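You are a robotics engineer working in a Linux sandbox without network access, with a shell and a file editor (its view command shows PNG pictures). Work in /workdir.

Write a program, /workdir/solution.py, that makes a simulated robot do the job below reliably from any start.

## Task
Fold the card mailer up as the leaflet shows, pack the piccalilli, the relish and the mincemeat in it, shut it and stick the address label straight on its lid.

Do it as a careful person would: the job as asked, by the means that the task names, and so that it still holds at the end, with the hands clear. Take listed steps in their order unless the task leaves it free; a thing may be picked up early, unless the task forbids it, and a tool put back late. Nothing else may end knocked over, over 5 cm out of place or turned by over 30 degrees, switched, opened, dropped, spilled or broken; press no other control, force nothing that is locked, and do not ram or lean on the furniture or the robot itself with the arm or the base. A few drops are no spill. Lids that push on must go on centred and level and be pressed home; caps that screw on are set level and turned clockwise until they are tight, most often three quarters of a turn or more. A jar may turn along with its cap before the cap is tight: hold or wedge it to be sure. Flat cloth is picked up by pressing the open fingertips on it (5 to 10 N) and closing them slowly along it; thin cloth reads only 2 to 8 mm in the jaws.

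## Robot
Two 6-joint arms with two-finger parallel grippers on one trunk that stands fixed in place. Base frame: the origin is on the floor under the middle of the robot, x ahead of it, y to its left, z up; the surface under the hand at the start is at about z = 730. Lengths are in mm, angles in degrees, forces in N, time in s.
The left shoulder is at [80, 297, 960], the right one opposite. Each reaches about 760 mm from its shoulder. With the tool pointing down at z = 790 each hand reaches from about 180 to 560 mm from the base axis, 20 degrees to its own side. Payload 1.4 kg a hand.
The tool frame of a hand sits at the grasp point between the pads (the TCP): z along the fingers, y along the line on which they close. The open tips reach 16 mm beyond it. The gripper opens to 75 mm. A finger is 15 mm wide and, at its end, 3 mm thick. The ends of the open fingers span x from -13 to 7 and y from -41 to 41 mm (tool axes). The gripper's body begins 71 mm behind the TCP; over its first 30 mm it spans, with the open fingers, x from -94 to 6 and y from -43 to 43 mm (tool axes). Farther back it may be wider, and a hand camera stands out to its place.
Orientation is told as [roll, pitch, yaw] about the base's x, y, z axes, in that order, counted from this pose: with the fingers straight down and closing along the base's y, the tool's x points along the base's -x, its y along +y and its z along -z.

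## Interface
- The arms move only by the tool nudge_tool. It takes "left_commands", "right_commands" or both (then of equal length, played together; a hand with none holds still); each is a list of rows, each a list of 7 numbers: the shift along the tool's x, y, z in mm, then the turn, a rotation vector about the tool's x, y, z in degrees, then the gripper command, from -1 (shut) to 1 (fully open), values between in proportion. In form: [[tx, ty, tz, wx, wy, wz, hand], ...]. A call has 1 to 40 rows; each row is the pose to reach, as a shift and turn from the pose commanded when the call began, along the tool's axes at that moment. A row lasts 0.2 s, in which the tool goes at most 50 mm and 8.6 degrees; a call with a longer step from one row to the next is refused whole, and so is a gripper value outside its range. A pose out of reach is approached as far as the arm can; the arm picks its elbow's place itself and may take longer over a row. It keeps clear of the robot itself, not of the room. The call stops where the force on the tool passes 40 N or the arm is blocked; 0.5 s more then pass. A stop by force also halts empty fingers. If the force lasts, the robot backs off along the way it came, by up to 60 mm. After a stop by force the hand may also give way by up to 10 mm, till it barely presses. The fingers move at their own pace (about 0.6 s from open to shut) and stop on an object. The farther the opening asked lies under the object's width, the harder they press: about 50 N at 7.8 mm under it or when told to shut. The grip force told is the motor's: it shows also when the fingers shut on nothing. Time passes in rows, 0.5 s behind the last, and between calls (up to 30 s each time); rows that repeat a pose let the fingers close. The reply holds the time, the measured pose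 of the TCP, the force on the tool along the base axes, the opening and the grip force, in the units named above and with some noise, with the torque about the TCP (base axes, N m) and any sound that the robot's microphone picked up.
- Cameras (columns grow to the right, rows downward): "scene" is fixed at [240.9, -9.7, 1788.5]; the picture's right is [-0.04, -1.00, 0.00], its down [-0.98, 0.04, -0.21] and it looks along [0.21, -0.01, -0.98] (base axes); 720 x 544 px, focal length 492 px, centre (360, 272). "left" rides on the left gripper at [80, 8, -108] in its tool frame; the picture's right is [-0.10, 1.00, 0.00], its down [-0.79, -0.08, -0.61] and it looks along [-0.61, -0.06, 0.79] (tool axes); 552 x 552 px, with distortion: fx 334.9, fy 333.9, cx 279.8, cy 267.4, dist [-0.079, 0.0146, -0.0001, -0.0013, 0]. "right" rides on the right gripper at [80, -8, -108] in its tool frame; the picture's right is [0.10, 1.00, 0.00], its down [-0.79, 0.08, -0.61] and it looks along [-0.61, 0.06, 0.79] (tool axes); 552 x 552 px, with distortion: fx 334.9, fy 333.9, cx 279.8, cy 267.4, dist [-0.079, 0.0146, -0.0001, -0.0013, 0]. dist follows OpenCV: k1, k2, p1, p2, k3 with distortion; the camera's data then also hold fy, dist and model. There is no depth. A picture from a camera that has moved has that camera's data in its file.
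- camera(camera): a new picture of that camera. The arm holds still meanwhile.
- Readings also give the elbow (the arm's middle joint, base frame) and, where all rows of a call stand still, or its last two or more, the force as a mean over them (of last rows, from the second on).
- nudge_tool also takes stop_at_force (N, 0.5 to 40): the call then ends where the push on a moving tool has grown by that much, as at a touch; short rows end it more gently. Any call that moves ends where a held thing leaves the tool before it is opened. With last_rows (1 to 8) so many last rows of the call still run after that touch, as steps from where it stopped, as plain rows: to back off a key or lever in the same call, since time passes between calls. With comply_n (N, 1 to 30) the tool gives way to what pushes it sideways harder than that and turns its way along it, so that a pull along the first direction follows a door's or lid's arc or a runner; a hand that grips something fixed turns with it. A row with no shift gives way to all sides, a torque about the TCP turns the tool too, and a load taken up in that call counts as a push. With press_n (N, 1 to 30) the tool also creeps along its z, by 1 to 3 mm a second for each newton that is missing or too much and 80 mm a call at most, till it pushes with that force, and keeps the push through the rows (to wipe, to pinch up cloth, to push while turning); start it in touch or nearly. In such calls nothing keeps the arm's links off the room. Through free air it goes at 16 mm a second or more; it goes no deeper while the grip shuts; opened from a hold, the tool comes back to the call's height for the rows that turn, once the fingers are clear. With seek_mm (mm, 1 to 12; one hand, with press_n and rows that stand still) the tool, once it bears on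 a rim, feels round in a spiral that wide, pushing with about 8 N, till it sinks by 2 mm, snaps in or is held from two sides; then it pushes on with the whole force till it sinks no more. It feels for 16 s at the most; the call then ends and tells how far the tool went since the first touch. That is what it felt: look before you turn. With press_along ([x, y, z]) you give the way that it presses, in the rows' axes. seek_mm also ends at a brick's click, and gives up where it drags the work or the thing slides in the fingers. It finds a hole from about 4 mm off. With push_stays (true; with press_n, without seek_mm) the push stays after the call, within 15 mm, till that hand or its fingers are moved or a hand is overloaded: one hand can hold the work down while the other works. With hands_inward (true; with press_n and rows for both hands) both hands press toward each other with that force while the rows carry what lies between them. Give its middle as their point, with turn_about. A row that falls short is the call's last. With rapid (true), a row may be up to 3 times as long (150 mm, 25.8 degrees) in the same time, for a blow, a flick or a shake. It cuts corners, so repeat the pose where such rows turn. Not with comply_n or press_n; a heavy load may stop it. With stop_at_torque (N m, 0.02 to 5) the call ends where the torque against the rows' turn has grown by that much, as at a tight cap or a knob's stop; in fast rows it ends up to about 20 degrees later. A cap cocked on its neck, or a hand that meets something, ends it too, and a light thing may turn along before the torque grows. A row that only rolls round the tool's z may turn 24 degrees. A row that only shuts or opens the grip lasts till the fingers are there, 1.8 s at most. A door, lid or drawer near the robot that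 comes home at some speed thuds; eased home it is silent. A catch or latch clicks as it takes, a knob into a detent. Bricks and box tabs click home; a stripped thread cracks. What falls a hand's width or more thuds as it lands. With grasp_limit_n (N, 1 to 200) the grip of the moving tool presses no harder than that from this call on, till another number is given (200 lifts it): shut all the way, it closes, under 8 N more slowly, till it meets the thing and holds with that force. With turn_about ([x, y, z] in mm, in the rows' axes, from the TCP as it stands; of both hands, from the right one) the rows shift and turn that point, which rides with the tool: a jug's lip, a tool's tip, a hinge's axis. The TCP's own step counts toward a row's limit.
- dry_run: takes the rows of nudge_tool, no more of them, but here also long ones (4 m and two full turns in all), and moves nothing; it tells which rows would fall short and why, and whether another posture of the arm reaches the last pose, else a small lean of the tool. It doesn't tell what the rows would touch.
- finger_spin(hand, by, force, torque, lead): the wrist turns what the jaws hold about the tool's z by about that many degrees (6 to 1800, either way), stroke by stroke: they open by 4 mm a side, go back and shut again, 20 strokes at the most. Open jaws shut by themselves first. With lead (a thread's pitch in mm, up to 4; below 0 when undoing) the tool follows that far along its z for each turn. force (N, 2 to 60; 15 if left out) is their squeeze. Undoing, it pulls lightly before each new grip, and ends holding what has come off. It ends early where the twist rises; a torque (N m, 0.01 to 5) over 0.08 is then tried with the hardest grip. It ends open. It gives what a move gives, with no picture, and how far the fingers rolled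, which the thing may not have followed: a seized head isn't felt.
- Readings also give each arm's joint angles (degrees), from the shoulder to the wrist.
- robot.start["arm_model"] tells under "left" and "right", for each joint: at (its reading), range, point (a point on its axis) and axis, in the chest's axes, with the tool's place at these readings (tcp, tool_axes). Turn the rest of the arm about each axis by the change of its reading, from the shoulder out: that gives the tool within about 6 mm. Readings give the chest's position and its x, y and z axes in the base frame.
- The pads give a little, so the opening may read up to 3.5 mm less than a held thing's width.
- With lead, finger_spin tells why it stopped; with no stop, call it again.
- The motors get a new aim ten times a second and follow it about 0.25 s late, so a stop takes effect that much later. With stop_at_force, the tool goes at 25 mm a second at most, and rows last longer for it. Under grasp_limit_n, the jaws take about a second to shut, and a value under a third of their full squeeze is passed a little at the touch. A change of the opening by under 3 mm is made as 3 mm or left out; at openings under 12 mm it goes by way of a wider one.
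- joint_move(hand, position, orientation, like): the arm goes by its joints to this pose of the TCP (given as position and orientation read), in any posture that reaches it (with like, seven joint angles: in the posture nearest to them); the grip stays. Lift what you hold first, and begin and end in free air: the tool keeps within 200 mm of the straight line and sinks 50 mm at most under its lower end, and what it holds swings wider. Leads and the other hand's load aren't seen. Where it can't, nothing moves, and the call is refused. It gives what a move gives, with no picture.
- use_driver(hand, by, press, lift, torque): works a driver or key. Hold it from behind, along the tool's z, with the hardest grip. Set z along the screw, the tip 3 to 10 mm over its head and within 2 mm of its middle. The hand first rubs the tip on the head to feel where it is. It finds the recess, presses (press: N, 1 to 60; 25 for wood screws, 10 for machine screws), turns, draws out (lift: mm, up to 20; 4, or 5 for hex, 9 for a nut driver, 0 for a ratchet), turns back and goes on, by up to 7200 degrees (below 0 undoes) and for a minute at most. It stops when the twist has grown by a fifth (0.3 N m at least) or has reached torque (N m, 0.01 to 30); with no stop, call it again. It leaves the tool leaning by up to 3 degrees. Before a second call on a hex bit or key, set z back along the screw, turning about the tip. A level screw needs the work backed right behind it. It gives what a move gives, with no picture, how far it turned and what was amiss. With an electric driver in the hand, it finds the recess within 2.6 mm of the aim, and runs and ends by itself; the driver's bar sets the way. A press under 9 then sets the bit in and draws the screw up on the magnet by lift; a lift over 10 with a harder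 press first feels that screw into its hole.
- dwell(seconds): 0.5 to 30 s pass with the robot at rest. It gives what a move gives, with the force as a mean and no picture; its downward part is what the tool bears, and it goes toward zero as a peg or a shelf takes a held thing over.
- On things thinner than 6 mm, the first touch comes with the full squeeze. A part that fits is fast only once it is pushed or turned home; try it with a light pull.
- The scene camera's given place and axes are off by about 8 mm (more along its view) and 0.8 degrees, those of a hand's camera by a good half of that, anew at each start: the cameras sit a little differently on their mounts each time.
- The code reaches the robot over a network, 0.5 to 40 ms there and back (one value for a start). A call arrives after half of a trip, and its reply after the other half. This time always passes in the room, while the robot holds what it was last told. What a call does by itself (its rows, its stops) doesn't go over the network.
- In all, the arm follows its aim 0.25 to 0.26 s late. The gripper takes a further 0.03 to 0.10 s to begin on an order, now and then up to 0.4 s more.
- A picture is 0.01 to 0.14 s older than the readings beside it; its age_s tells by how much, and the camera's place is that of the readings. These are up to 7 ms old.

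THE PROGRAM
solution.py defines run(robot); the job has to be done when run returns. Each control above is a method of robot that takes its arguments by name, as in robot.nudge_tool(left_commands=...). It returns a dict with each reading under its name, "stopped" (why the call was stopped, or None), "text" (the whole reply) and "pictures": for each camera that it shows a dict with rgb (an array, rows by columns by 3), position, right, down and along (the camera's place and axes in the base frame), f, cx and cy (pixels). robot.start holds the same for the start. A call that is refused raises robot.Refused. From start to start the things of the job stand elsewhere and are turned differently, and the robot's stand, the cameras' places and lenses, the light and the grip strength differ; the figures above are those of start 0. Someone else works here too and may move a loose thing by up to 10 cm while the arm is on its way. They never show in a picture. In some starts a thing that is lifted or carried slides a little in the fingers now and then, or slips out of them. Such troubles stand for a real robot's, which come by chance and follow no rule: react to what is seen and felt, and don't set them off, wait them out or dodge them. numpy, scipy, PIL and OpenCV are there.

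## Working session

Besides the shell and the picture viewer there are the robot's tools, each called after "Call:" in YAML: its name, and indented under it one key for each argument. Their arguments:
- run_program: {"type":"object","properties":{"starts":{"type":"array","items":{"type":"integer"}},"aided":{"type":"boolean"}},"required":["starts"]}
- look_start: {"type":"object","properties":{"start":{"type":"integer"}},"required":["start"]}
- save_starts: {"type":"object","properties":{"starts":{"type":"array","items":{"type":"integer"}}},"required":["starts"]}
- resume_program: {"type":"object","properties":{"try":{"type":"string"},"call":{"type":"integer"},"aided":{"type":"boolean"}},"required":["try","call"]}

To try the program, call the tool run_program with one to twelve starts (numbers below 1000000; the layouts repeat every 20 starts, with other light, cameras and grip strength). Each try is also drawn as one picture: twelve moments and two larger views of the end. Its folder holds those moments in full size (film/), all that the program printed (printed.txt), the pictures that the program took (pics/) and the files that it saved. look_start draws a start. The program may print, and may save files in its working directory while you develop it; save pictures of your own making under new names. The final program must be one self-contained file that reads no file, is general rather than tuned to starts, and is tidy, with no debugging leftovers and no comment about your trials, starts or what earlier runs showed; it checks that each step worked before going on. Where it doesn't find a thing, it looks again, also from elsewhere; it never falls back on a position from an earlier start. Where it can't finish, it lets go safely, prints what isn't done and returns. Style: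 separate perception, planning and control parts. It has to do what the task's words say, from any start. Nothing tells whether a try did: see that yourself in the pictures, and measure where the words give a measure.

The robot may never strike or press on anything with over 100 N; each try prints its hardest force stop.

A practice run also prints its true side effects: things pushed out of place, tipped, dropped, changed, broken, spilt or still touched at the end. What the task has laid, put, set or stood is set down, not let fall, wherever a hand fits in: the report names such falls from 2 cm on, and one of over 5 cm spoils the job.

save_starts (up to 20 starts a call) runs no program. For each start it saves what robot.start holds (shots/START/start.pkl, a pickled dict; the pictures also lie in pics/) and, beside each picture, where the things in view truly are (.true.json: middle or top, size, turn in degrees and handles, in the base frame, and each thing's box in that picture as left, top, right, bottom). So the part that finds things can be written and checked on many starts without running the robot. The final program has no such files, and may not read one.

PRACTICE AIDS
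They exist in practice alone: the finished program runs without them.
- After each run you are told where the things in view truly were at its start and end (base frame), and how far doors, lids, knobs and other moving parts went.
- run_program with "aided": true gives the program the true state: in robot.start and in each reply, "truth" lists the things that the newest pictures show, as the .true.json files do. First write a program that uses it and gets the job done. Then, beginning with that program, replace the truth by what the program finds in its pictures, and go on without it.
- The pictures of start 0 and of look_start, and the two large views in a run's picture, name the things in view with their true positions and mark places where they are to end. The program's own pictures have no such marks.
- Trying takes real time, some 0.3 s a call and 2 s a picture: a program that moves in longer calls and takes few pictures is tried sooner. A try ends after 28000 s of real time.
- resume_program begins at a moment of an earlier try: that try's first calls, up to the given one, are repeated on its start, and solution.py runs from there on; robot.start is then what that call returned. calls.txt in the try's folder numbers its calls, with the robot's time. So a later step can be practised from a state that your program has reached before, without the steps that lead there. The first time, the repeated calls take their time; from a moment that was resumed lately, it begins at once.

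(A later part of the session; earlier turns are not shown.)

```bash
cd /workdir && sed -n 304,596p src/e_job.py
```

```text
    def grips(self, arm, there, walls, force):
        """Ways of holding the mailer by a wall at a new place, priced for taking it where it is."""
        holds = by_walls(there, arm.hand, walls, force)
        here = self.mailer.place @ inverse(there.place) @ holds.tools
        return holds._replace(prices=holds.prices + strain(arm, here, holds.width, Room([there.moved(self.mailer.place)], self.things())))

    def bring(self, holder, there, strokes, walls, force):
        """Takes the mailer by a wall to where these strokes are to be made; returns the poses for them."""
        hold, paths = self.plan_hold(strokes, self.grips(holder, there, walls, force))
        self.take_wall(holder, self.mailer.place @ inverse(there.place) @ hold)
        self.carry(holder, there.place)
        return paths

    def put_down(self, arm):
        """Lets go of a wall, once the hand no longer strains against it."""
        drift, arm.trim = self.drift(arm), np.zeros(6)
        self.rig.move(arm, shifted(arm.wanted, drift))
        self.mailer = self.mailer.moved(shifted(self.mailer.place, drift))
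        self.release(arm, 28, 55)

    def draw_mailer(self, place):
        """Draws the mailer by a wall to a place that suits the arms."""
        there = self.mailer.bent({"front wall": 90}).moved(place)
        arm = self.nearer_arm(self.mailer.place[:3, 3])
        walls = ["front", "side"] if is_locked(there, arm.hand) else ["front"]
        for hold, cost in holding_poses(arm, self.grips(arm, there, walls, 0), Room([there], self.things()), 1):
            trace_plan(arm, cost, [hold])
            self.take_wall(arm, self.mailer.place @ inverse(there.place) @ hold)
            self.carry(arm, there.place)
            arm.insist()
            self.carry(arm, there.place)
            self.put_down(arm)
        self.observe()


class Job(Bench):
    """The steps of the job. Each ends with a look at what it has done."""

    # ------------------------------------------------------------------ folding the tray

    def raise_front_edge(self):
        """Pinches the flat front wall between its edge and the floor, and rolls the hand to lift the edge."""
        rig, arm, place = self.rig, self.right, self.mailer.place
        y = 35 if place[1, 3] < -70 else -35
        dip = 1.5 * ((self.tries["raise the front edge"] - 1) % 4)

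        def tool(roll, x, z):
            axes = turn(Y, roll - dip) @ tool_axes(90)
            return place @ pose(axes, vec(x, y, z) - axes @ arm.tip)

        arm.tip = fingertip(75, -1)
        self.make_room(arm, tool(26, -37, 0))
        self.go(arm, tool(-2.5, -33, 25), 75)
        rig.move(arm, tool(-2.5, -33, 7), step=8)
        rig.settle(arm)
        rig.drive(arm, [tool(-2.5, -33, 0), tool(-3, -33, 0)], [0 * Z, -14 * Z], step=3)
        arm.tip = fingertip(67, -1)
        rig.move(arm, tool(-3, -35, 0), width=67, push=-26 * Z)
        arm.tip = fingertip(65, -1)
        rig.move(arm, tool(-3, -37, 0), width=52, push=-26 * Z, grasp_limit_n=17, rest=5)
        trace(self, arm, "pinched")
        arm.tip = fingertip(arm.width, -1)
        rig.drive(arm, [tool(26, -37, 0)], [-26 * Z], swing=2)
        trace(self, arm, "rolled")
        rig.move(arm, tool(26, -35, 0), width=75, push=-14 * Z, grasp_limit_n=200)
        self.back_off(arm, [tool(26, -35, 0), tool(18, -35, 30)])
        self.observe({"front wall": 10})

    def raise_lid(self):
        """One hand presses the raised front edge down, which tips the lid up; the other goes under the lid."""
        arm, holder, mailer = self.right, self.left, self.mailer
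        low, high = (tipped(mailer, angle).bent({"front wall": angle}) for angle in (5, mailer.angles["front wall"]))
        touches = [lid_touch(low, -1, 10, 0, (28, 3)), lid_touch(low, -1, 12, 0, (0, 3))]
        touches += back_wall_stroke(mailer, -1, (15, 30, 48, 66, 88))
        hold, (tools,) = self.plan_hold([self.stroke(arm, touches, turning=30)],
                                        pressing(mailer, "base", (-15, 5, 25), (0, 25, 50), 24))
        press, _ = holding_poses(holder, pressing(high, "front wall", (-90,), (30,), 8), Room([high], self.things()), 1)[0]
        self.go(arm, shifted(tools[0], 12 * Z), 60)
        self.hold(holder, press, 8)
        self.reach(arm, touches[:2], tools[:2], 8)
        trace(self, arm, "under")
        self.let_go(holder)
        self.mailer = tipped(mailer, 5)
        self.hold(holder, hold, 24)
        self.mailer = mailer
        self.reach(arm, touches[2:], tools[2:])
        trace(self, arm, "raised")
        self.back_off(arm, tools[-2:2:-1] + [drawn_back(tools[3], 50)])
        self.let_go(holder)
        self.observe({"back wall": 45})

    def fold_front_wall(self):
        arm, holder, mailer = self.right, self.left, self.mailer
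        touches = front_wall_stroke(mailer, -42, 1, 141)
        turns = gripping(mailer.direction("base", X), -Z, range(-32, 33, 8), (-5, -9))
        hold, (tools,) = self.plan_hold([self.stroke(arm, touches, turns, upright=0.008, turning=10)],
                                        pressing(mailer, "base", (12, 20), (25, 40, 55), 28))
        self.go(arm, shifted(tools[0], 25 * Z), 70)
        self.hold(holder, hold, 28)
        self.reach(arm, touches[:1], tools[:1], 8)
        self.reach(arm, touches[1:2], tools[1:2], 6)
        self.reach(arm, touches[2:6], tools[2:6], 6)
        self.sweep(arm, touches[6:], tools[6:], 6)
        self.set_crease(arm, 10)
        self.back_off(arm, tools[-2:5:-1] + [shifted(tools[6], 40 * Z)])
        self.let_go(holder)
        self.observe({"front wall": 80})

    def fold_back_wall(self):
        arm, holder, mailer = self.right, self.left, self.mailer
        lifting = back_wall_stroke(mailer, -1, np.linspace(mailer.angles["back wall"] - 14, 125, 7))
        pushing = lid_push(mailer.bent({"back wall": 64}), (120, -62), min(151 + 3 * self.tries["fold the back wall"], 160))
        hold, (first, second) = self.plan_hold([self.stroke(arm, touches, turning=30) for touches in (lifting, pushing)],
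                                               pressing(mailer, "left outer wall", (-20, 0), (160, 180), 28))
        self.go(arm, drawn_back(first[0], 50), 60)
        self.hold(holder, hold, 28)
        self.reach(arm, lifting[:4], first[:4])
        self.sweep(arm, lifting[4:], first[4:], 12)
        self.set_crease(arm, 4)
        self.back_off(arm, first[-2:1:-1] + [drawn_back(first[2], 55)])
        trace(self, arm, "off")
        self.mailer = pushing[0].mailer
        self.go(arm, drawn_back(second[0], 40), 0)
        self.reach(arm, pushing[:1], second[:1])
        self.sweep(arm, pushing[1:-1], second[1:-1])
        arm.trim = np.zeros(6)
        for force in (8, 11, 14, *range(16, 24)):
            self.reach(arm, [pushing[-1]._replace(push=force * unit(pushing[-1].into - Z))], second[-1:])
            trace(self, arm, "deep")
            if arm.miss @ pushing[-1].into > 0:
                break
        self.back_off(arm, second[-2::-1] + [drawn_back(second[0], 40)])
        self.let_go(holder)
        self.observe({"back wall": 90, "left back ear": -18, "right back ear": -18})

    def open_ears(self, side):
        """The ears that stand out so far that the side wall would catch them; a back ear has to lie well in."""
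        least = {"front": 60, "back": 83 if self.tries[f"fold the {side} ears"] < 4 else 60}
        flat = self.mailer.angles[side + " outer wall"] < 22
        return [end for end in least if flat and self.mailer.angles[f"{side} {end} ear"] < least[end]]

    def fold_ears(self, side):
        arm = self.rig.arms[side]
        holder, mailer = self.rig.other(arm), self.mailer
        ends = self.open_ears(side)
        strokes = [ear_stroke(mailer, side, end, 155 if end == "back" else 150) for end in ends]
        holds = pressing(mailer, "base", (-20, 0, 20), holder.side * vec(0, 25, 50), 16)
        hold, paths = self.plan_hold([self.stroke(arm, touches) for touches in strokes], holds)
        self.hold(holder, hold, 16)
        for end, touches, tools in zip(ends, strokes, paths):
            self.go(arm, drawn_back(tools[0], 50), 44)
            self.reach(arm, touches[:1], tools[:1])
            self.reach(arm, touches[1:-2], tools[1:-2], 9)
            self.sweep(arm, touches[-2:], tools[-2:])
            self.set_crease(arm, 3)
            self.back_off(arm, tools[-2:-4:-1] + [drawn_back(tools[-3], 50)])
            trace(self, arm, "off")
            self.mailer = self.mailer.bent({f"{side} {end} ear": 88})
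        self.let_go(holder)
        self.observe({f"{side} {end} ear": 85 for end in ends})

    def right_back_wall(self):
        """Pushes the back wall upright, so that its ears lie low enough for the side walls to go over them."""
        arm, holder, touches = self.right, self.left, lid_push(self.mailer, (135, -55), 98)
        hold, (tools,) = self.plan_hold([self.stroke(arm, touches)], pressing(self.mailer, "base", (-22, -8), (20, 45), 12))
        self.hold(holder, hold, 12)
        self.go(arm, drawn_back(tools[0], 40), 0)
        self.reach(arm, touches[:1], tools[:1])
        self.sweep(arm, touches[1:], tools[1:])
        self.set_crease(arm, 4)
        self.back_off(arm, [tools[0], drawn_back(tools[0], 40)], 6)
        self.let_go(holder)
        self.observe({"back wall": 89})

    def side_strokes(self, side, mailer):
        arm = self.rig.arms[side]
        turns = gripping(mailer.direction("base", Y), -Z, range(-40, 41, 5), range(-56, 57, 4))
        return [self.stroke(arm, side_touches(mailer, side, -22, roll_steps(mailer, side)), turns, turning=22),
                self.stroke(arm, [wall_top_touch(mailer, side)])]

    def roll_side_wall(self, side, strokes, paths):
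        """While the other hand holds the mailer, takes a side flap up, rolls it over the ears and presses it home."""
        arm = self.rig.arms[side]
        rig, holder, mailer, clicks = self.rig, self.rig.other(arm), self.mailer, self.rig.clicks
        (rolling, (top,)), (tools, (press,)) = (stroke.touches for stroke in strokes), paths
        if mailer.angles[side + " outer wall"] < 22:
            self.carry(holder, heeled(mailer, side, 8.5).place)
        self.go(arm, drawn_back(tools[0], 55), rolling[0].width)
        self.reach(arm, rolling[:2], tools[:2])
        self.carry(holder, mailer.place, 4)
        drift = self.drift(holder)
        for touch, tool in zip(rolling[2:-1], tools[2:-1]):
            self.reach(arm, [touch], [shifted(tool, drift)], 8)
            trace(self, arm, " roll")
            if arm.width > touch.width + 8:
                raise Trouble("the flap is caught between the fingers")
            if np.linalg.norm(touch.push[:2]) > 1.5:
                arm.insist()
            else:
                arm.trim = arm.trim / 2
        arm.tip = fingertip(0, 0)
        self.lock_side_wall(arm, tools[-1], rolling[-1].width, clicks)
        self.release(arm, 30, 65)
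        trace(self, arm, "released")
        self.mailer, press = rolled(self.mailer, side, 90, 180), shifted(press, self.drift(holder))
        self.go(arm, shifted(press, 12 * Z), top.width)
        rig.settle(arm)
        self.reach(arm, [top._replace(push=-2 * Z), top], [press] * 2, 6)
        trace(self, arm, "pressed")
        self.let_go(arm)

    def lock_side_wall(self, arm, tool, width, clicks):
        """Squeezes the rolled wall shut and strokes it downward, till its tab clicks into the floor."""
        rig = self.rig
        for _ in range(3):
            pinch = shifted(tool, self.drift(rig.other(arm)))
            rig.move(arm, pinch, width=0, rest=5, grasp_limit_n=200)
            trace(self, arm, "squeeze")
            rig.grip(arm, width)
            if rig.clicks == clicks:
                rig.drive(arm, [shifted(pinch, 20 * Z), pinch] * 2, [3 * Z, -4 * Z] * 2, 5, rest=2)
                trace(self, arm, "rub")
            if rig.clicks > clicks:
                break

    def fold_side(self, side):
        """Folds a side wall while the other hand holds the mailer by the front wall, or by the other side wall."""
        arm, holder = self.rig.arms[side], self.rig.arms[other_side(side)]
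        mailer, last = self.mailer.bent({"front wall": 90}), is_locked(self.mailer, holder.hand)
        place = packing_place(self.board) if last else work_place(self.board, mailer)
        there = mailer.moved(clear_of_jars(place, self.jars.values(), arm.side))
        strokes, self.last_roll = self.side_strokes(side, there), (side, self.rig.clicks)
        self.roll_side_wall(side, strokes, self.bring(holder, there, strokes, ["side" if last else "front"], 6))
        if last:
            self.go(arm, watch_pose(arm, self.mailer.moved(place)), 75)
            self.idle.add(arm)
            self.carry(holder, place)
        self.put_down(holder)
        self.observe(side_angles(side, 90, 180))

    def lean_back(self, angle, expected):
        """Pushes the upright lid back, out of the hands' way. The back wall leans with it unless a side wall holds it."""
        arm, holder, touches = self.right, self.left, lid_back(self.mailer, angle)
        spots = ("base", (-22, -8), (20, 45)) if held_square(self.mailer) else ("left outer wall", (-20, 0), (160, 180))
        hold, (tools,) = self.plan_hold([self.stroke(arm, touches)], pressing(self.mailer, *spots, 14))
        self.hold(holder, hold, 14)
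        self.go(arm, drawn_back(tools[0], 30), 0)
        self.sweep(arm, touches, tools)
        self.set_crease(arm, 2)
        self.back_off(arm, tools[-2:0:-1])
        self.let_go(holder)
        self.observe(expected)

    # ------------------------------------------------------------------ the jars

    def places(self):
        """Where the blank lies, and will lie while it is folded."""
        shapes = (self.mailer.bent(angles) for angles in ({}, {"back wall": 45}, {"front wall": 90, "back wall": 90}))
        return [self.mailer.place] + [work_place(self.board, shape) for shape in shapes]

    def jar_moves(self, arm, name, goal):
        """The poses in which to take a jar and to set it down at a goal, and their cost."""
        jar = self.jars.pop(name)
        room = self.room()
        self.jars[name] = jar
        (picks, first), (places, second) = jar_grasps(arm, jar, 64, room, 35 * Z), jar_grasps(arm, goal, 56, room, OVER_WALL)
        best = (first + second).argmin()
        trace_plan(arm, first[best] + second[best], [picks[best], places[best]])
        return picks[best], places[best], first[best] + second[best]

    def take_jar(self, arm, name, pick):
        """Grips a jar and lifts it a little; returns by how much it sits off the grasp point, in the tool's axes."""
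        rig, planned = self.rig, self.jars[name]
        arm.tip = 0 * Z
        self.go(arm, drawn_back(pick, 65), 64)
        rig.settle(arm, 2)
        standing, view = planned[2, 2] > 0.7 and planned[2, 3] < CARD_Z + 20, rig.look(arm)
        lost = standing and self.see_jar([view], name, worst=25) == np.inf
        moved = apply(self.jars.get(name, planned), JAR_GRIP) - apply(planned, JAR_GRIP)
        sight = unit(planned[:3, 3] - view.pose[:3, 3])
        off = (moved - sight * (moved @ sight)) * (1, 1, 0)
        if lost or np.linalg.norm(moved) > 22 or np.linalg.norm(off) > 14:
            raise Trouble(f"the {name} is no longer where it was")
        pick = shifted(pick, off)
        rig.creep(arm, [drawn_back(pick, 40), drawn_back(pick, 18), pick])
        rig.grip(arm, 0, grasp_limit_n=30)
        trace(self, arm, "gripped")
        off = -arm.miss @ pick[:3, :3] * (1, 0, 1)
        self.carried = (arm, pick)
        self.jars.pop(name, None)
        rig.move(arm, shifted(pick, (BOARD_Z + 18 - min(planned[2, 3], BOARD_Z)) * Z), step=8)
        self.check_held(arm, name)
        return off
```

```bash
cd /workdir && cat src/b_see.py; grep -n "def survey_poses" -A22 src/d_plan.py; cat runs/094_start315/log.txt | tail -20; cat runs/094_start315/printed.txt | tail; ls runs/094_start315 runs/094_start315/pics | head -80
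```

```text
# ======================================================================
# Perception
# ======================================================================

class View:
    """A picture, rid of a colour cast, with its lens and the place of its camera."""

    def __init__(self, data, cast=(1, 1, 1)):
        self.rgb = np.uint8(np.minimum(np.asarray(data["rgb"]) / cast, 255 / max(cast)) + 0.5)
        self.f = vec(data["f"], data.get("fy", data["f"]))
        self.centre = vec(data["cx"], data["cy"]) - 0.5
        self.dist = np.array(data.get("dist", np.zeros(5)), float)
        axes = np.array([data["right"], data["down"], data["along"]], float).T
        self.given = pose(Rotation.from_matrix(axes).as_matrix(), data["position"])
        self.pose = self.given
        self.image = cv2.GaussianBlur(self.rgb.astype(np.float32), (0, 0), 0.7)

    def project(self, points, camera=None):
        """Pixels of points in the room; those out of sight come far outside the picture."""
        p = apply(inverse(self.pose if camera is None else camera), points)
        depth = np.maximum(p[..., 2], 1e-3)
        x, y = p[..., 0] / depth, p[..., 1] / depth
        r2 = np.minimum(x * x + y * y, 4.0)
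        k1, k2, p1, p2, k3 = self.dist
        gain = 1 + r2 * (k1 + r2 * (k2 + r2 * k3))
        u = x * gain + 2 * p1 * x * y + p2 * (r2 + 2 * x * x)
        v = y * gain + p1 * (r2 + 2 * y * y) + 2 * p2 * x * y
        pixels = np.stack([u, v], -1) * self.f + self.centre
        return np.where((p[..., 2:] > 15) & (r2[..., None] < 4), pixels, -1e4)

    def rays(self, pixels):
        lens = np.array([[self.f[0], 0, self.centre[0]], [0, self.f[1], self.centre[1]], [0, 0, 1]])
        flat = cv2.undistortPoints(np.asarray(pixels, float).reshape(-1, 1, 2), lens, self.dist)[:, 0]
        return np.c_[flat, np.ones(len(flat))] @ self.pose[:3, :3].T

    def on_level(self, pixels, z):
        rays = self.rays(pixels)
        return self.pose[:3, 3] + rays * ((z - self.pose[2, 3]) / rays[:, 2:])

    def ground(self, z):
        """For each pixel, the point on a level that it shows; far away if it looks above it."""
        h, w = self.rgb.shape[:2]
        grid = np.mgrid[1.5:h:4, 1.5:w:4][::-1]
        rays = cv2.resize(self.rays(grid.reshape(2, -1).T).reshape(*grid.shape[1:], 3), (w, h))
        return self.pose[:3, 3] + rays * ((z - self.pose[2, 3]) / np.minimum(rays[..., 2:], -1e-3))

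    def inside(self, pixels, margin=2):
        h, w = self.rgb.shape[:2]
        return np.all((pixels >= margin) & (pixels <= vec(w - 1, h - 1) - margin), -1)

    def sample(self, pixels, image=None):
        p = np.asarray(pixels, np.float32)
        grid = p.reshape(-1, 1, 2) if p.ndim == 2 else p
        out = cv2.remap(self.image if image is None else image, grid[..., 0].copy(), grid[..., 1].copy(),
                        cv2.INTER_LINEAR)
        return out[:, 0] if p.ndim == 2 else out


def colour_cast(rgb):
    """The cast of a picture from a hand, by the grey gripper that fills its lower part."""
    grey = (np.median(np.asarray(rgb)[400:520, 170:380], (0, 1)) / (1.03, 1, 0.97) + 1) ** 0.7
    return grey / grey.mean()


def is_green(rgb):
    r, g, b = np.moveaxis(rgb + 4.0, -1, 0)
    return (g > 1.12 * r) & (g > 1.0 * b) & (g > 22)


def is_card(rgb):
    r, g, b = np.moveaxis(rgb + 4.0, -1, 0)
    return (r > 0.97 * g) & (r < 1.5 * g) & (g > 1.07 * b) & (g < 2.0 * b) & (r > 100)


BLANK = mirrored([(-93.7, 0.1), (-95, 5), (-98.8, 8.9), (-104, 10.3), (-104, 88), (-102, 88.1), (-100.5, 109.3),
                  (-86.1, 134.3), (-58.3, 134.3), (-52.9, 130), (-52.7, 143.8), (-48.9, 143.9), (-45.7, 200.7),
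                  (-9.5, 200.7), (-9, 203.6), (9, 203.6), (9.5, 200.7), (45.7, 200.7), (48.9, 143.9), (52.7, 143.8),
                  (52.9, 130), (58.3, 134.3), (86.1, 134.3), (100.5, 109.3), (102, 87.4), (108.1, 86.9),
                  (111.4, 93.8), (117.3, 101.2), (126.4, 109.3), (137.3, 116.6), (148.5, 122.9), (181.4, 122.9),
                  (196.4, 80.5), (202, 80), (202, 74.7), (227.9, 74.7), (235.8, 73.2), (243.1, 68.4),
                  (248.1, 61.2), (249.7, 52.4)])


def find_blank(view, z, centre, reach, yaws, cell=3.0):
    """The flat blank's pose on the level z, by matching its shape; and the share of it that agrees."""
    half = int((reach + 290) / cell)
    steps = np.arange(-half, half + 1) * cell
    gx, gy = np.meshgrid(centre[0] + steps, centre[1] + steps, indexing="ij")
    colours = view.sample(view.project(np.stack([gx, gy, np.full_like(gx, z)], -1)))
    card, green = is_card(colours).astype(np.float32), is_green(colours).astype(np.float32)
    size = int(290 / cell)
    best = (-np.inf, None)
    for yaw in yaws:
        shape = np.zeros((2 * size + 1, 2 * size + 1), np.uint8)
        corners = (BLANK @ turn(Z, yaw)[:2, :2].T / cell + size)[:, ::-1]
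        cv2.fillPoly(shape, [np.round(corners * 16).astype(np.int32)], 1, shift=4)
        disc = cv2.getStructuringElement(cv2.MORPH_ELLIPSE, (11, 11))
        rim = (cv2.dilate(shape, disc) - shape).astype(np.float32)
        hem = (shape - cv2.erode(shape, disc)).astype(np.float32)
        score = (cv2.matchTemplate(green, rim - shape, cv2.TM_CCORR)
                 + cv2.matchTemplate(card, hem - rim, cv2.TM_CCORR)) / (rim.sum() + hem.sum())
        i, j = np.unravel_index(score.argmax(), score.shape)
        if score[i, j] > best[0]:
            best = (score[i, j], flat_pose(gx[i + size, j + size], gy[i + size, j + size], yaw, z))
    return best[1], best[0]


def card_edges(view, points, tangents, outward, camera, reach):
    """Where card meets the green board near these model points: (indices, pixels, normals)."""
    pixels = view.project(points, camera)
    along = view.project(points + 0.5 * tangents, camera) - pixels
    normals = along[:, ::-1] * (1, -1) / np.maximum(np.linalg.norm(along, axis=1), 1e-9)[:, None]
    normals *= np.sign(np.sum(normals * (view.project(points + 0.5 * outward, camera) - pixels), 1))[:, None]
    steps = np.arange(-reach - 6, reach + 6.1, 0.5)
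    lines = pixels[:, None] + steps[None, :, None] * normals[:, None]
    colours = view.sample(lines)
    red = colours[..., 0]
    drop = red[:, 10:-14] - red[:, 14:-10]
    good = is_card(colours[:, 6:-18]) & is_green(colours[:, 24:]) & view.inside(lines[:, 12:-12], 6)
    merit = np.where(good, drop * (1 - 0.3 * np.abs(steps[12:-12]) / reach), 0)
    merit[:, [0, -1]] = 0
    at = merit.argmax(1)
    rows = np.flatnonzero((merit.max(1) > 12) & (at > 0))
    at = at[rows]
    a, b, c = drop[rows, at - 1], drop[rows, at], drop[rows, at + 1]
    peak = (b >= a) & (b >= c)
    offset = steps[12:-12][at] + 0.25 * (a - c) / np.minimum(a - 2 * b + c, -1e-6)
    rows = rows[peak]
    return rows, pixels[rows] + offset[peak, None] * normals[rows], normals[rows]


def fit_camera_to_blank(view, blank, camera):
    """The camera's pose that lays the blank's outline on the picture, with the edges used."""
    flat, direction = along_outline(BLANK, 4.0, 6.0)
    points = apply(blank, lift(flat))
    tangents = lift(direction) @ blank[:3, :3].T
    outward = np.cross(Z, tangents)
    for reach in (22, 12, 6, 3):
        rows, pixels, normals = card_edges(view, points, tangents, outward, camera, reach)
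        if len(rows) < 40:
            return None

        def misfit(x):
            off = np.sum((view.project(points[rows], camera @ twist(x)) - pixels) * normals, 1)
            return np.r_[off, x[:3] / 60, x[3:] / 12]

        fit = least_squares(misfit, np.zeros(6), loss="soft_l1", f_scale=reach / 8)
        camera = camera @ twist(fit.x)
    return camera, points[rows], pixels, normals, fit.fun[:-6]


def finger_tip(views, mount, guess):
    """The pixel of an open finger's end, from pictures in which card or board lies behind it."""
    view = views[0]
    centre = view.project(guess, mount)
    ahead = unit(centre - view.project(guess - 12 * Z, mount))
    across = ahead[::-1] * (1, -1)
    steps = np.arange(-30, 30.1, 0.25)
    grid = centre + steps[:, None, None] * ahead + steps[None, :, None] * across
    found = []
    for view in views:
        colours = view.sample(grid)
        behind = np.median(colours[-40:].reshape(-1, 3), 0)
        finger = ~(is_card(colours) | is_green(colours))
        if finger[-40:].mean() > 0.03 or not 0.1 < finger[:40].mean() < 0.8:
            continue
        _, parts = cv2.connectedComponents(cv2.morphologyEx(finger.astype(np.uint8), cv2.MORPH_OPEN, np.ones((9, 9))))
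        part = parts == np.bincount(parts[:20].ravel())[1:].argmax() + 1 if parts[:20].any() else None
        if part is None:
            continue
        end = np.flatnonzero(part.any(1))[-1]
        if not 40 < end < len(steps) - 40 or part[end - 20:end].sum(1).max() > 48:
            continue
        middle = int(np.nonzero(part[end - 14:end - 4])[1].mean())
        line = colours[end - 20:end + 24, middle - 2:middle + 3].mean(1)
        inner, outer = line[:6].mean(0), line[-6:].mean(0)
        if np.linalg.norm(inner - outer) < 25:
            continue
        reach = ((line - outer) @ (inner - outer)).sum() / np.sum((inner - outer) ** 2)
        band = colours[end - 14:end - 4, max(middle - 28, 0):middle + 29].mean(0)
        weight = np.linalg.norm(band - outer, axis=1) > 0.5 * np.linalg.norm(inner - outer)
        side = steps[max(middle - 28, 0) + np.flatnonzero(weight)].mean()
        found.append(centre + (steps[end - 20] + 0.25 * reach) * ahead + side * across)
    return np.median(found, 0) if found else None


class Calibration:
    """Where a hand truly is, given its joints' readings and the side on which their play lies."""

    GIVE = vec(0.065, 0.065, 0.065, 0.52, 0.52, 0.52)
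    PRIOR = np.r_[[0] * 12, GIVE, -0.18, -0.06, -0.04, -0.08, -0.1, -0.15, [0] * 6]
    SPREAD = np.r_[[3.5] * 3, [0.4] * 3, [2.0] * 6, 0.5 * GIVE, [0.08] * 6, [6.0] * 3, [0.8] * 3]
    PIVOT = pose(None, (350, 0, 780))
    FINGER_ENDS = (vec(4.5, -38.5, 16.5), vec(4.5, 38.5, 16.5))

    def __init__(self, kin, mount):
        self.kin, self.given_mount = kin, mount
        self.sightings, self.ends = [], None
        self.set(self.PRIOR)

    def set(self, x):
        self.x = x
        self.mount = self.given_mount @ twist(x[:6])
        self.offset, self.sag, self.play = x[6:12], x[12:18], x[18:24]
        self.stand = self.PIVOT @ twist(x[24:]) @ inverse(self.PIVOT)

    def link_angles(self, q, lead, weight=None):
        return q + self.offset + self.sag * (self.kin.weight(q) if weight is None else weight) + self.play * lead

    def motor_angles(self, q, lead):
        return q - self.offset - self.sag * self.kin.weight(q) - self.play * lead

    def tool(self, links):
        return self.stand @ self.kin.forward(links)

    def solve(self, tool):
        return self.kin.solve(inverse(self.stand) @ tool)

    def add(self, view, q, lead, blank):
        """Takes in a picture of the flat blank; tells whether the blank was found in it."""
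        seen, score = find_blank(view, blank[2, 3], blank[:2, 3], 70, np.arange(-10, 10.1, 2.5) + yaw_of(blank))
        fit = fit_camera_to_blank(view, np.eye(4), inverse(seen) @ view.pose) if score > 0.15 else None
        if fit is None or len(fit[1]) < 70 or np.std(fit[4]) > 0.45:
            return False
        camera, points, pixels, normals, misfit = fit
        slopes = np.array([np.sum((view.project(points, camera @ twist(step)) - pixels) * normals, 1) - misfit
                           for step in 0.01 * np.eye(6)]).T / 0.01
        doubt = np.linalg.inv(slopes.T @ slopes * 375 / len(points)) + np.diag([0.09] * 3 + [0.0025] * 3)
        self.sightings.append((q, lead, self.kin.weight(q), inverse(camera), np.linalg.cholesky(np.linalg.inv(doubt)).T))
        return True

    def misfit(self, x, blank):
        self.set(x)
        back = inverse(blank)
        parts = [scale @ untwist(seen @ back @ self.tool(self.link_angles(q, lead, weight)) @ self.mount)
                 for q, lead, weight, seen, scale in self.sightings]
        if self.ends is not None:
            view, pixels = self.ends
            parts.append((view.project(np.array(self.FINGER_ENDS), self.mount) - pixels).ravel() / 0.25)
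        return np.concatenate(parts + [(x - self.PRIOR) / self.SPREAD])

    def agreeing(self, blank):
        """How many of the sightings fit a blank that lies here."""
        return np.sum(np.abs(self.misfit(self.x, blank)[:6 * len(self.sightings)]).reshape(-1, 6).max(1) < 8)


def yaw_of(t):
    return math.degrees(math.atan2(t[1, 0], t[0, 0]))


def calibrate(calibrations, blank):
    """Fits the hands' calibrations to their sightings; returns the blank's pose that goes with them."""
    size = len(Calibration.PRIOR)

    def placed(x):
        return blank @ flat_pose(*x[:3])

    def misfit(x):
        return np.concatenate([x[:3] / (20, 20, 2)] + [c.misfit(x[3 + i * size:3 + (i + 1) * size], placed(x))
                                                       for i, c in enumerate(calibrations)])

    x = least_squares(misfit, np.r_[0, 0, 0, np.concatenate([c.x for c in calibrations])], max_nfev=8).x
    x = least_squares(misfit, x, loss="soft_l1", f_scale=1.5, max_nfev=12).x
    misfit(x)
    return placed(x)
407:def survey_poses(arm, blank):
408-    """Varied poses from which the hand's camera sees the blank."""
409-    rng = np.random.default_rng(0)
410-    poses = []
411-    for _ in range(4000):
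412-        aim = apply(blank, np.r_[rng.uniform(-10, 70), rng.uniform(-50, 50), 0])
413-        way = bearing(arm, aim)
414-        axes = tool_axes(way + rng.uniform(-105, 105), rng.uniform(0, 50), way + rng.uniform(-110, 110))
415-        sight = axes @ unit((-0.38, 0, 0.92))
416-        tool = pose(axes, aim - sight * rng.uniform(190, 300) - axes @ vec(80, 0, -108))
417-        if (sight[2] < -0.65 and arm.kin.slack(arm.cal.solve(tool)) > 5 and platform_gap(tool) > 25
418-                and apply(tool, hand_points(75))[:, 2].min() > BOARD_Z + 65):
419-            poses.append(tool)
420-    angles = np.array([arm.cal.solve(t) for t in poses]) / (15, 20, 25, 30, 25, 50)
421-    chosen = [int(np.linalg.norm(angles - np.median(angles, 0), axis=1).argmin())]
422-    while len(chosen) < min(14, len(poses)):
423-        chosen.append(int(np.linalg.norm(angles[:, None] - angles[chosen], axis=2).min(1).argmax()))
424-    order = [chosen.pop(0)]
425-    while chosen:
426-        order.append(chosen.pop(int(np.linalg.norm(angles[chosen] - angles[order[-1]], axis=1).argmin())))
427-    return [poses[i] for i in order]
428-
429-
 NOTE blank [np.float32(0.84718555)]
 NOTE agreeing [np.int64(13), np.int64(6)]
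 NOTE blank [np.float32(0.8484048)]
    ~~~~~~~~~~~~~~~^^^^^^^^^^^
  File "/workdir/src/c_ctl.py", line 237, in travel
    return self.play({arm: by_joints(arm, arm.wanted, goal)})
           ~~~~~~~~~^^^^^^^^^^^^^^^^^^^^^^^^^^^^^^^^^^^^^^^^^
  File "/workdir/src/c_ctl.py", line 195, in play
    commands = {arm: [arm.command(*aim) for aim in zip(path, pushes[arm])] for arm, path in paths.items()}
                      ~~~~~~~~~~~^^^^^^
  File "/workdir/src/c_ctl.py", line 79, in command
    raise Trouble(f"the {self.hand} hand cannot reach {np.round(tool[:3, 3])}")
lib.Trouble: the right hand cannot reach [423.  37. 840.]
runs/094_start315:
calls.txt
film
film.png
log.txt
pics
printed.txt
solution.py

runs/094_start315/pics:
000_left.json
000_left.png
000_right.json
000_right.png
000_scene.json
000_scene.png
002_scene.json
002_scene.png
005_left.json
005_left.png
007_left.json
007_left.png
010_left.json
010_left.png
013_left.json
013_left.png
015_left.json
015_left.png
018_left.json
018_left.png
021_left.json
021_left.png
023_left.json
023_left.png
026_left.json
026_left.png
028_left.json
028_left.png
032_left.json
032_left.png
034_left.json
034_left.png
037_left.json
037_left.png
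041_left.json
041_left.png
046_right.json
046_right.png
049_right.json
049_right.png
051_right.json
051_right.png
054_right.json
054_right.png
056_right.json
056_right.png
060_right.json
060_right.png
062_right.json
062_right.png
065_right.json
065_right.png
067_right.json
067_right.png
070_right.json
070_right.png
072_right.json
072_right.png
075_right.json
075_right.png
079_right.json
079_right.png
081_right.json
081_right.png
084_scene.json
084_scene.png
086_left.json
086_left.png
089_left.json
089_left.png
```

```bash
cd /workdir && cat src/c_ctl.py; cat mont.py; sed -n 44,84p runs/094_start315/calls.txt | cut -c1-200; cat runs/094_start315/pics/046_right.json | head -c 900
```

```text
# ======================================================================
# Control
# ======================================================================

class Trouble(Exception):
    """A step that could not be done."""


class Arm:
    """One arm: turns wanted true poses into commands that allow for its errors and its joints' friction."""

    FRICTION = vec(0.38, 0.87, 0.9, 0.76, 0.7, 0.55)
    STIFFNESS = np.radians([80, 80, 80, 10, 10, 10])

    def __init__(self, hand, start):
        self.hand = hand
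        self.side = 1 if hand == "left" else -1
        chest = pose(np.array(start["chest axes"]).T, start["chest position"])
        self.kin = Kinematics(start["arm_model"][hand], chest)
        self.note(start)
        self.cal = Calibration(self.kin, inverse(self.read) @ View(start["pictures"][hand]).given)
        self.casts = [colour_cast(start["pictures"][hand]["rgb"])]
        self.opening = 75.0
        self.tip = vec(0, 0, 16)
        self.bias = vec(0, -0.05, -0.22, -0.05, 0, 0)
        self.unsure = False
        self.restart()

    def note(self, reply):
        h = self.hand
        axes = Rotation.from_euler("xyz", reply[h + "_orientation"], degrees=True).as_matrix() @ TOOL_DOWN
        self.read = pose(axes, reply[h + "_position"])
        self.q = self.kin.solve(self.read)
        self.width = reply[h + "_width"]
        self.force = np.array(reply[h + "_ft_force"])

    def restart(self):
        """Goes on from where the arm stands."""
        self.told, self.way, self.trim = self.read, np.zeros(6), np.zeros(6)
        self.wanted, self.push = self.pose, np.zeros(3)

    @property
    def lag(self):
        return self.kin.solve(self.told) - self.q - self.bias

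    @property
    def lead(self):
        return np.tanh(self.lag / 0.3)

    @property
    def links(self):
        effort = self.STIFFNESS * (self.lag - np.clip(self.lag, -self.FRICTION, self.FRICTION))
        return self.cal.link_angles(self.q, self.lead) - self.cal.GIVE * effort

    @property
    def pose(self):
        return self.cal.tool(self.links)

    @property
    def at(self):
        return apply(self.pose, self.tip)

    def effort(self, links, push):
        """The joints' torques with which the fingertip exerts this force."""
        tool, points, axes = self.kin.chain(links)
        tip = tool[..., :3, :3] @ self.tip + tool[..., :3, 3]
        return np.sum(axes * np.cross(tip[..., None, :] - points, push), -1) / 1000

    def straining(self, tools, push):
        """These poses, and those toward which the arm strains while it exerts a force there."""
        links = self.cal.solve(tools)
        return np.array([tools, self.cal.tool(links + self.effort(links, push) / self.STIFFNESS)])

    def command(self, tool, push):
        links = self.cal.solve(tool)
        if self.kin.slack(self.cal.motor_angles(links, 0)) < 0:
            raise Trouble(f"the {self.hand} hand cannot reach {np.round(tool[:3, 3])}")
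        self.way = np.clip(self.way + (links - self.cal.solve(self.wanted)) / 0.1, -1, 1)
        self.wanted, self.push = tool, push
        effort = self.effort(links, push)
        lag = self.FRICTION * self.way + effort / self.STIFFNESS
        motors = self.cal.motor_angles(links, np.tanh(lag / 0.3)) + self.cal.GIVE * effort
        told = self.kin.forward(motors + lag + self.bias + self.trim)
        leeway = max(np.linalg.norm(push) - 6, 0) / 2
        return shifted(told, np.clip(15 - platform_gap(told, self.opening), 0, leeway) * X)

    def insist(self):
        """Adds to the coming commands what the joints lack under a load."""
        limit = vec(3, 3, 3, 10, 10, 5)
        self.trim = np.clip(self.trim + self.cal.solve(self.wanted) - self.links, -limit, limit)

    @property
    def miss(self):
        """How far the fingertip is from where it should be."""
        return self.at - apply(self.wanted, self.tip)

    def correct(self):
        """Alters the next command so that each joint makes up what it lacks."""
        lack = self.cal.solve(self.wanted) - self.links
        along = (lack * self.way > 0) & (np.abs(self.way) > 0.9)
        fix = np.abs(lack) > vec(0.06, 0.06, 0.08, 0.12, 0.15, 0.3)
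        self.trim = np.clip(np.where(fix, np.where(along, self.trim + lack, 0), self.trim), -0.8, 0.8)
        self.way = np.where(fix, np.sign(lack), self.way)


def straight(start, poses, step=30.0, swing=6.0):
    out = []
    for goal in poses:
        gap = untwist(inverse(start) @ goal)
        count = int(max(np.linalg.norm(gap[:3]) / step, np.linalg.norm(gap[3:]) / swing)) + 1
        out += [blend(start, goal, (i + 1) / count) for i in range(count)]
        start = goal
    return out


def by_joints(arm, start, goal):
    a, b = arm.cal.solve(start), arm.cal.solve(goal)
    count = int(np.abs(b - a).max() / 4) + 1
    return straight(start, [arm.cal.tool(a + (b - a) * (i + 1) / count) for i in range(count)], 35.0, 7.0)


class Rig:
    """Both arms and the cameras."""

    def __init__(self, robot):
        self.robot = robot
        self.arms = {hand: Arm(hand, robot.start) for hand in HANDS}
        self.left, self.right = self.arms["left"], self.arms["right"]
        self.reply, self.clicks, self.stops = robot.start, 0, {}

    def other(self, arm):
        return self.right if arm is self.left else self.left

    def note(self, reply):
        self.reply = reply
        self.clicks += "click" in reply["text"]
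        for arm in self.arms.values():
            arm.note(reply)
        return reply

    def look(self, arm):
        picture = self.robot.camera(camera=arm.hand)["pictures"][arm.hand]
        arm.casts.append(colour_cast(picture["rgb"]))
        view = View(picture, np.mean(arm.casts[:30], 0))
        view.pose = arm.pose @ arm.cal.mount
        return view

    def look_at_scene(self):
        return View(self.robot.camera(camera="scene")["pictures"]["scene"])

    def last_stop(self, arm):
        """Where the hand was when a call last ended early since it gripped, else where it is."""
        return self.stops.get(arm, arm.pose)[:3, 3]

    def send(self, commands, **options):
        """Runs lists of commanded poses, one for each arm, row by row together; tells the row that failed, if any."""
        count = max(len(c) for c in commands.values())
        for first in range(0, count, 40):
            rows = {}
            for arm, poses in commands.items():
                part = [poses[min(i, len(poses) - 1)] for i in range(first, min(first + 40, count))]
                rows[arm.hand + "_commands"] = [[*map(float, untwist(inverse(arm.told) @ t)), float(arm.opening / 37.5 - 1)]
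                                                for t in part]
                arm.told = part[-1]
            reply = self.note(self.robot.nudge_tool(**rows, **options))
            if reply["stopped"] or "out of reach" in reply["text"]:
                for arm in self.arms.values() if reply["stopped"] else commands:
                    arm.restart()
                    arm.unsure, self.stops[arm] = True, arm.pose
                row = re.search(r"row (\d+)", reply["text"])
                return first + (int(row[1]) - 1 if row else 0)
        return None

    def anchor(self, arm):
        """After a call that ended early, gives the arm a command that is known again."""
        here = arm.read
        angles = Rotation.from_matrix(here[:3, :3] @ TOOL_DOWN).as_euler("xyz", degrees=True)
        try:
            self.note(self.robot.joint_move(hand=arm.hand, position=here[:3, 3].tolist(), orientation=angles.tolist(),
                                            like=[float(q) for q in self.reply[arm.hand + "_joint angles"]]))
        except self.robot.Refused:
            return
        arm.told, arm.unsure = here, False

    def play(self, paths, pushes=None, rest=2, tries=3, **options):
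        """Moves arms along lists of true poses, together; pushes lists the force to exert at each."""
        for arm in paths:
            if arm.unsure:
                self.anchor(arm)
        before = {arm: (arm.wanted, arm.way, arm.push) for arm in self.arms.values()}
        pushes = {**{arm: np.zeros((len(path), 3)) for arm, path in paths.items()}, **(pushes or {})}
        try:
            commands = {arm: [arm.command(*aim) for aim in zip(path, pushes[arm])] for arm, path in paths.items()}
        except Trouble:
            for arm, state in before.items():
                arm.wanted, arm.way, arm.push = state
            raise
        count = max(len(c) for c in commands.values())
        even, sources = {arm: [] for arm in commands}, []
        last = {arm: arm.told for arm in commands}
        for i in range(count + rest):
            goals = {arm: c[min(i, len(c) - 1)] for arm, c in commands.items()}
            split = max(len(straight(last[arm], [goals[arm]], 48.0, 8.4)) for arm in goals)
            for arm in goals:
                even[arm] += [blend(last[arm], goals[arm], (k + 1) / split) for k in range(split)]
            sources += [i] * split
            last = goals
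        failed = self.send(even, **options)
        if failed is None or not self.reply["stopped"]:
            return failed is None
        for arm in set(before) - set(paths) if tries > 1 else ():
            self.play({arm: [before[arm][0]]}, {arm: [before[arm][2]]}, tries=1)
        left = [{arm: rows[min(sources[failed], len(rows) - 1):] for arm, rows in d.items()} for d in (paths, pushes)]
        return tries > 1 and self.play(*left, rest, tries - 1, **options)

    def move(self, arm, *poses, step=25.0, swing=6.0, width=None, push=(0, 0, 0), **options):
        arm.opening = arm.opening if width is None else width
        path = straight(arm.wanted, poses, step, swing)
        path += path[-1:] * (int(np.linalg.norm(arm.push - push) / 3) + 1 - len(path))
        return self.play({arm: path}, {arm: np.linspace(arm.push, push, len(path) + 1)[1:]}, **options)

    def drive(self, arm, tools, pushes, step=12.0, swing=6.0, **options):
        """Moves the fingertip through poses, exerting a force at each."""
        path, forces = [], []
        for before, tool, old, push in zip([arm.wanted] + list(tools), tools, [arm.push] + list(pushes), pushes):
            gap = untwist(inverse(before) @ tool)
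            far = np.linalg.norm(apply(tool, arm.tip) - apply(before, arm.tip))
            count = int(max(far / step, np.linalg.norm(gap[3:]) / swing, np.linalg.norm(push - old) / 3)) + 1
            ends = [t @ pose(None, arm.tip) for t in (before, tool)]
            path += [blend(*ends, (i + 1) / count) @ pose(None, -arm.tip) for i in range(count)]
            forces += list(np.linspace(old, push, count + 1)[1:])
        return self.play({arm: path}, {arm: forces}, **{"rest": 1, **options})

    def travel(self, arm, goal):
        return self.play({arm: by_joints(arm, arm.wanted, goal)})

    def settle(self, arm, within=0.8):
        """Brings a free hand closer to the pose wanted."""
        for _ in range(3):
            if np.linalg.norm(arm.pose[:3, 3] - arm.wanted[:3, 3]) < within:
                break
            arm.correct()
            self.play({arm: [arm.wanted]})
        arm.trim = arm.trim * 0.5

    def creep(self, arm, tools):
        """Goes through poses that lie in a line, making up at each what the hand lacked at the one before."""
        for tool in tools:
            self.move(arm, tool, step=10, rest=1)
            if abs(arm.miss[2]) > 9:
                return False
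            arm.insist()
        return True

    def grip(self, arm, width, rows=3, **options):
        arm.opening = width
        self.stops.pop(arm, None)
        self.send({arm: [arm.told] * rows}, **options)
import sys,cv2,numpy as np,glob
d=glob.glob('/workdir/runs/'+sys.argv[1]+'*')[0]
ims=[]
for n in sys.argv[2:]:
    f=(glob.glob(f'{d}/pics/{n}*.png')+glob.glob(f'{d}/film/{n}*.png'))[0]
    im=cv2.imread(f); im=cv2.resize(im,(int(im.shape[1]*400/im.shape[0]),400))[:,:400]; cv2.putText(im,n,(5,20),0,.7,(0,255,255),2); ims.append(im)
while len(ims)%3: ims.append(np.zeros_like(ims[0]))
cv2.imwrite('/workdir/v/m.png',np.vstack([np.hstack(ims[i:i+3]) for i in range(0,len(ims),3)]))
44 109.3 s nudge_tool
45 110.4 s nudge_tool
46 110.5 s camera
47 114.2 s nudge_tool
48 114.3 s camera
49 116.9 s nudge_tool
50 116.9 s camera
51 120.9 s nudge_tool
52 120.9 s camera
53 127.2 s nudge_tool
54 127.2 s camera
55 133.0 s nudge_tool
56 133.0 s camera
57 137.2 s nudge_tool
58 137.3 s camera
59 145.9 s nudge_tool
60 147.2 s nudge_tool
61 147.2 s camera
62 153.4 s nudge_tool
63 153.5 s camera
64 159.7 s nudge_tool
65 162.0 s camera
66 167.9 s nudge_tool
67 167.9 s camera
68 172.3 s nudge_tool
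69 172.3 s camera
70 176.7 s nudge_tool
71 176.8 s camera
72 183.4 s nudge_tool
73 183.4 s camera
74 186.2 s nudge_tool
75 186.2 s camera
76 188.8 s nudge_tool
77 188.8 s camera
78 194.8 s nudge_tool
79 194.8 s camera
80 199.3 s nudge_tool
81 199.3 s camera
82 202.9 s nudge_tool
83 202.9 s camera
84 206.5 s nudge_tool
{"position": [303.2, -79.3, 943.3], "right": [-0.6586, 0.7477, 0.0849], "down": [0.5635, 0.4152, 0.7142], "along": [0.4987, 0.5183, -0.6948], "f": 334.9, "cx": 279.8, "cy": 267.4, "fy": 333.9, "dist": [-0.079, 0.0146, -0.0001, -0.0013, 0], "model": "radial", "age_s": 0.035}
```

```bash
cd /workdir && cat > t.py <<'E'
import cv2,glob,numpy as np
fs=[f for f in sorted(glob.glob('runs/094_start315/pics/*_right.png')) if 40<int(f.split('/')[-1][:3])<84]
ims=[cv2.resize(cv2.imread(f),(300,300),interpolation=cv2.INTER_AREA) for f in fs]
while len(ims)%5: ims.append(ims[0]*0)
cv2.imwrite('v/m.png',np.vstack([np.hstack(ims[i:i+5]) for i in range(0,len(ims),5)]))
E
python t.py
```

```text
(no output)
```

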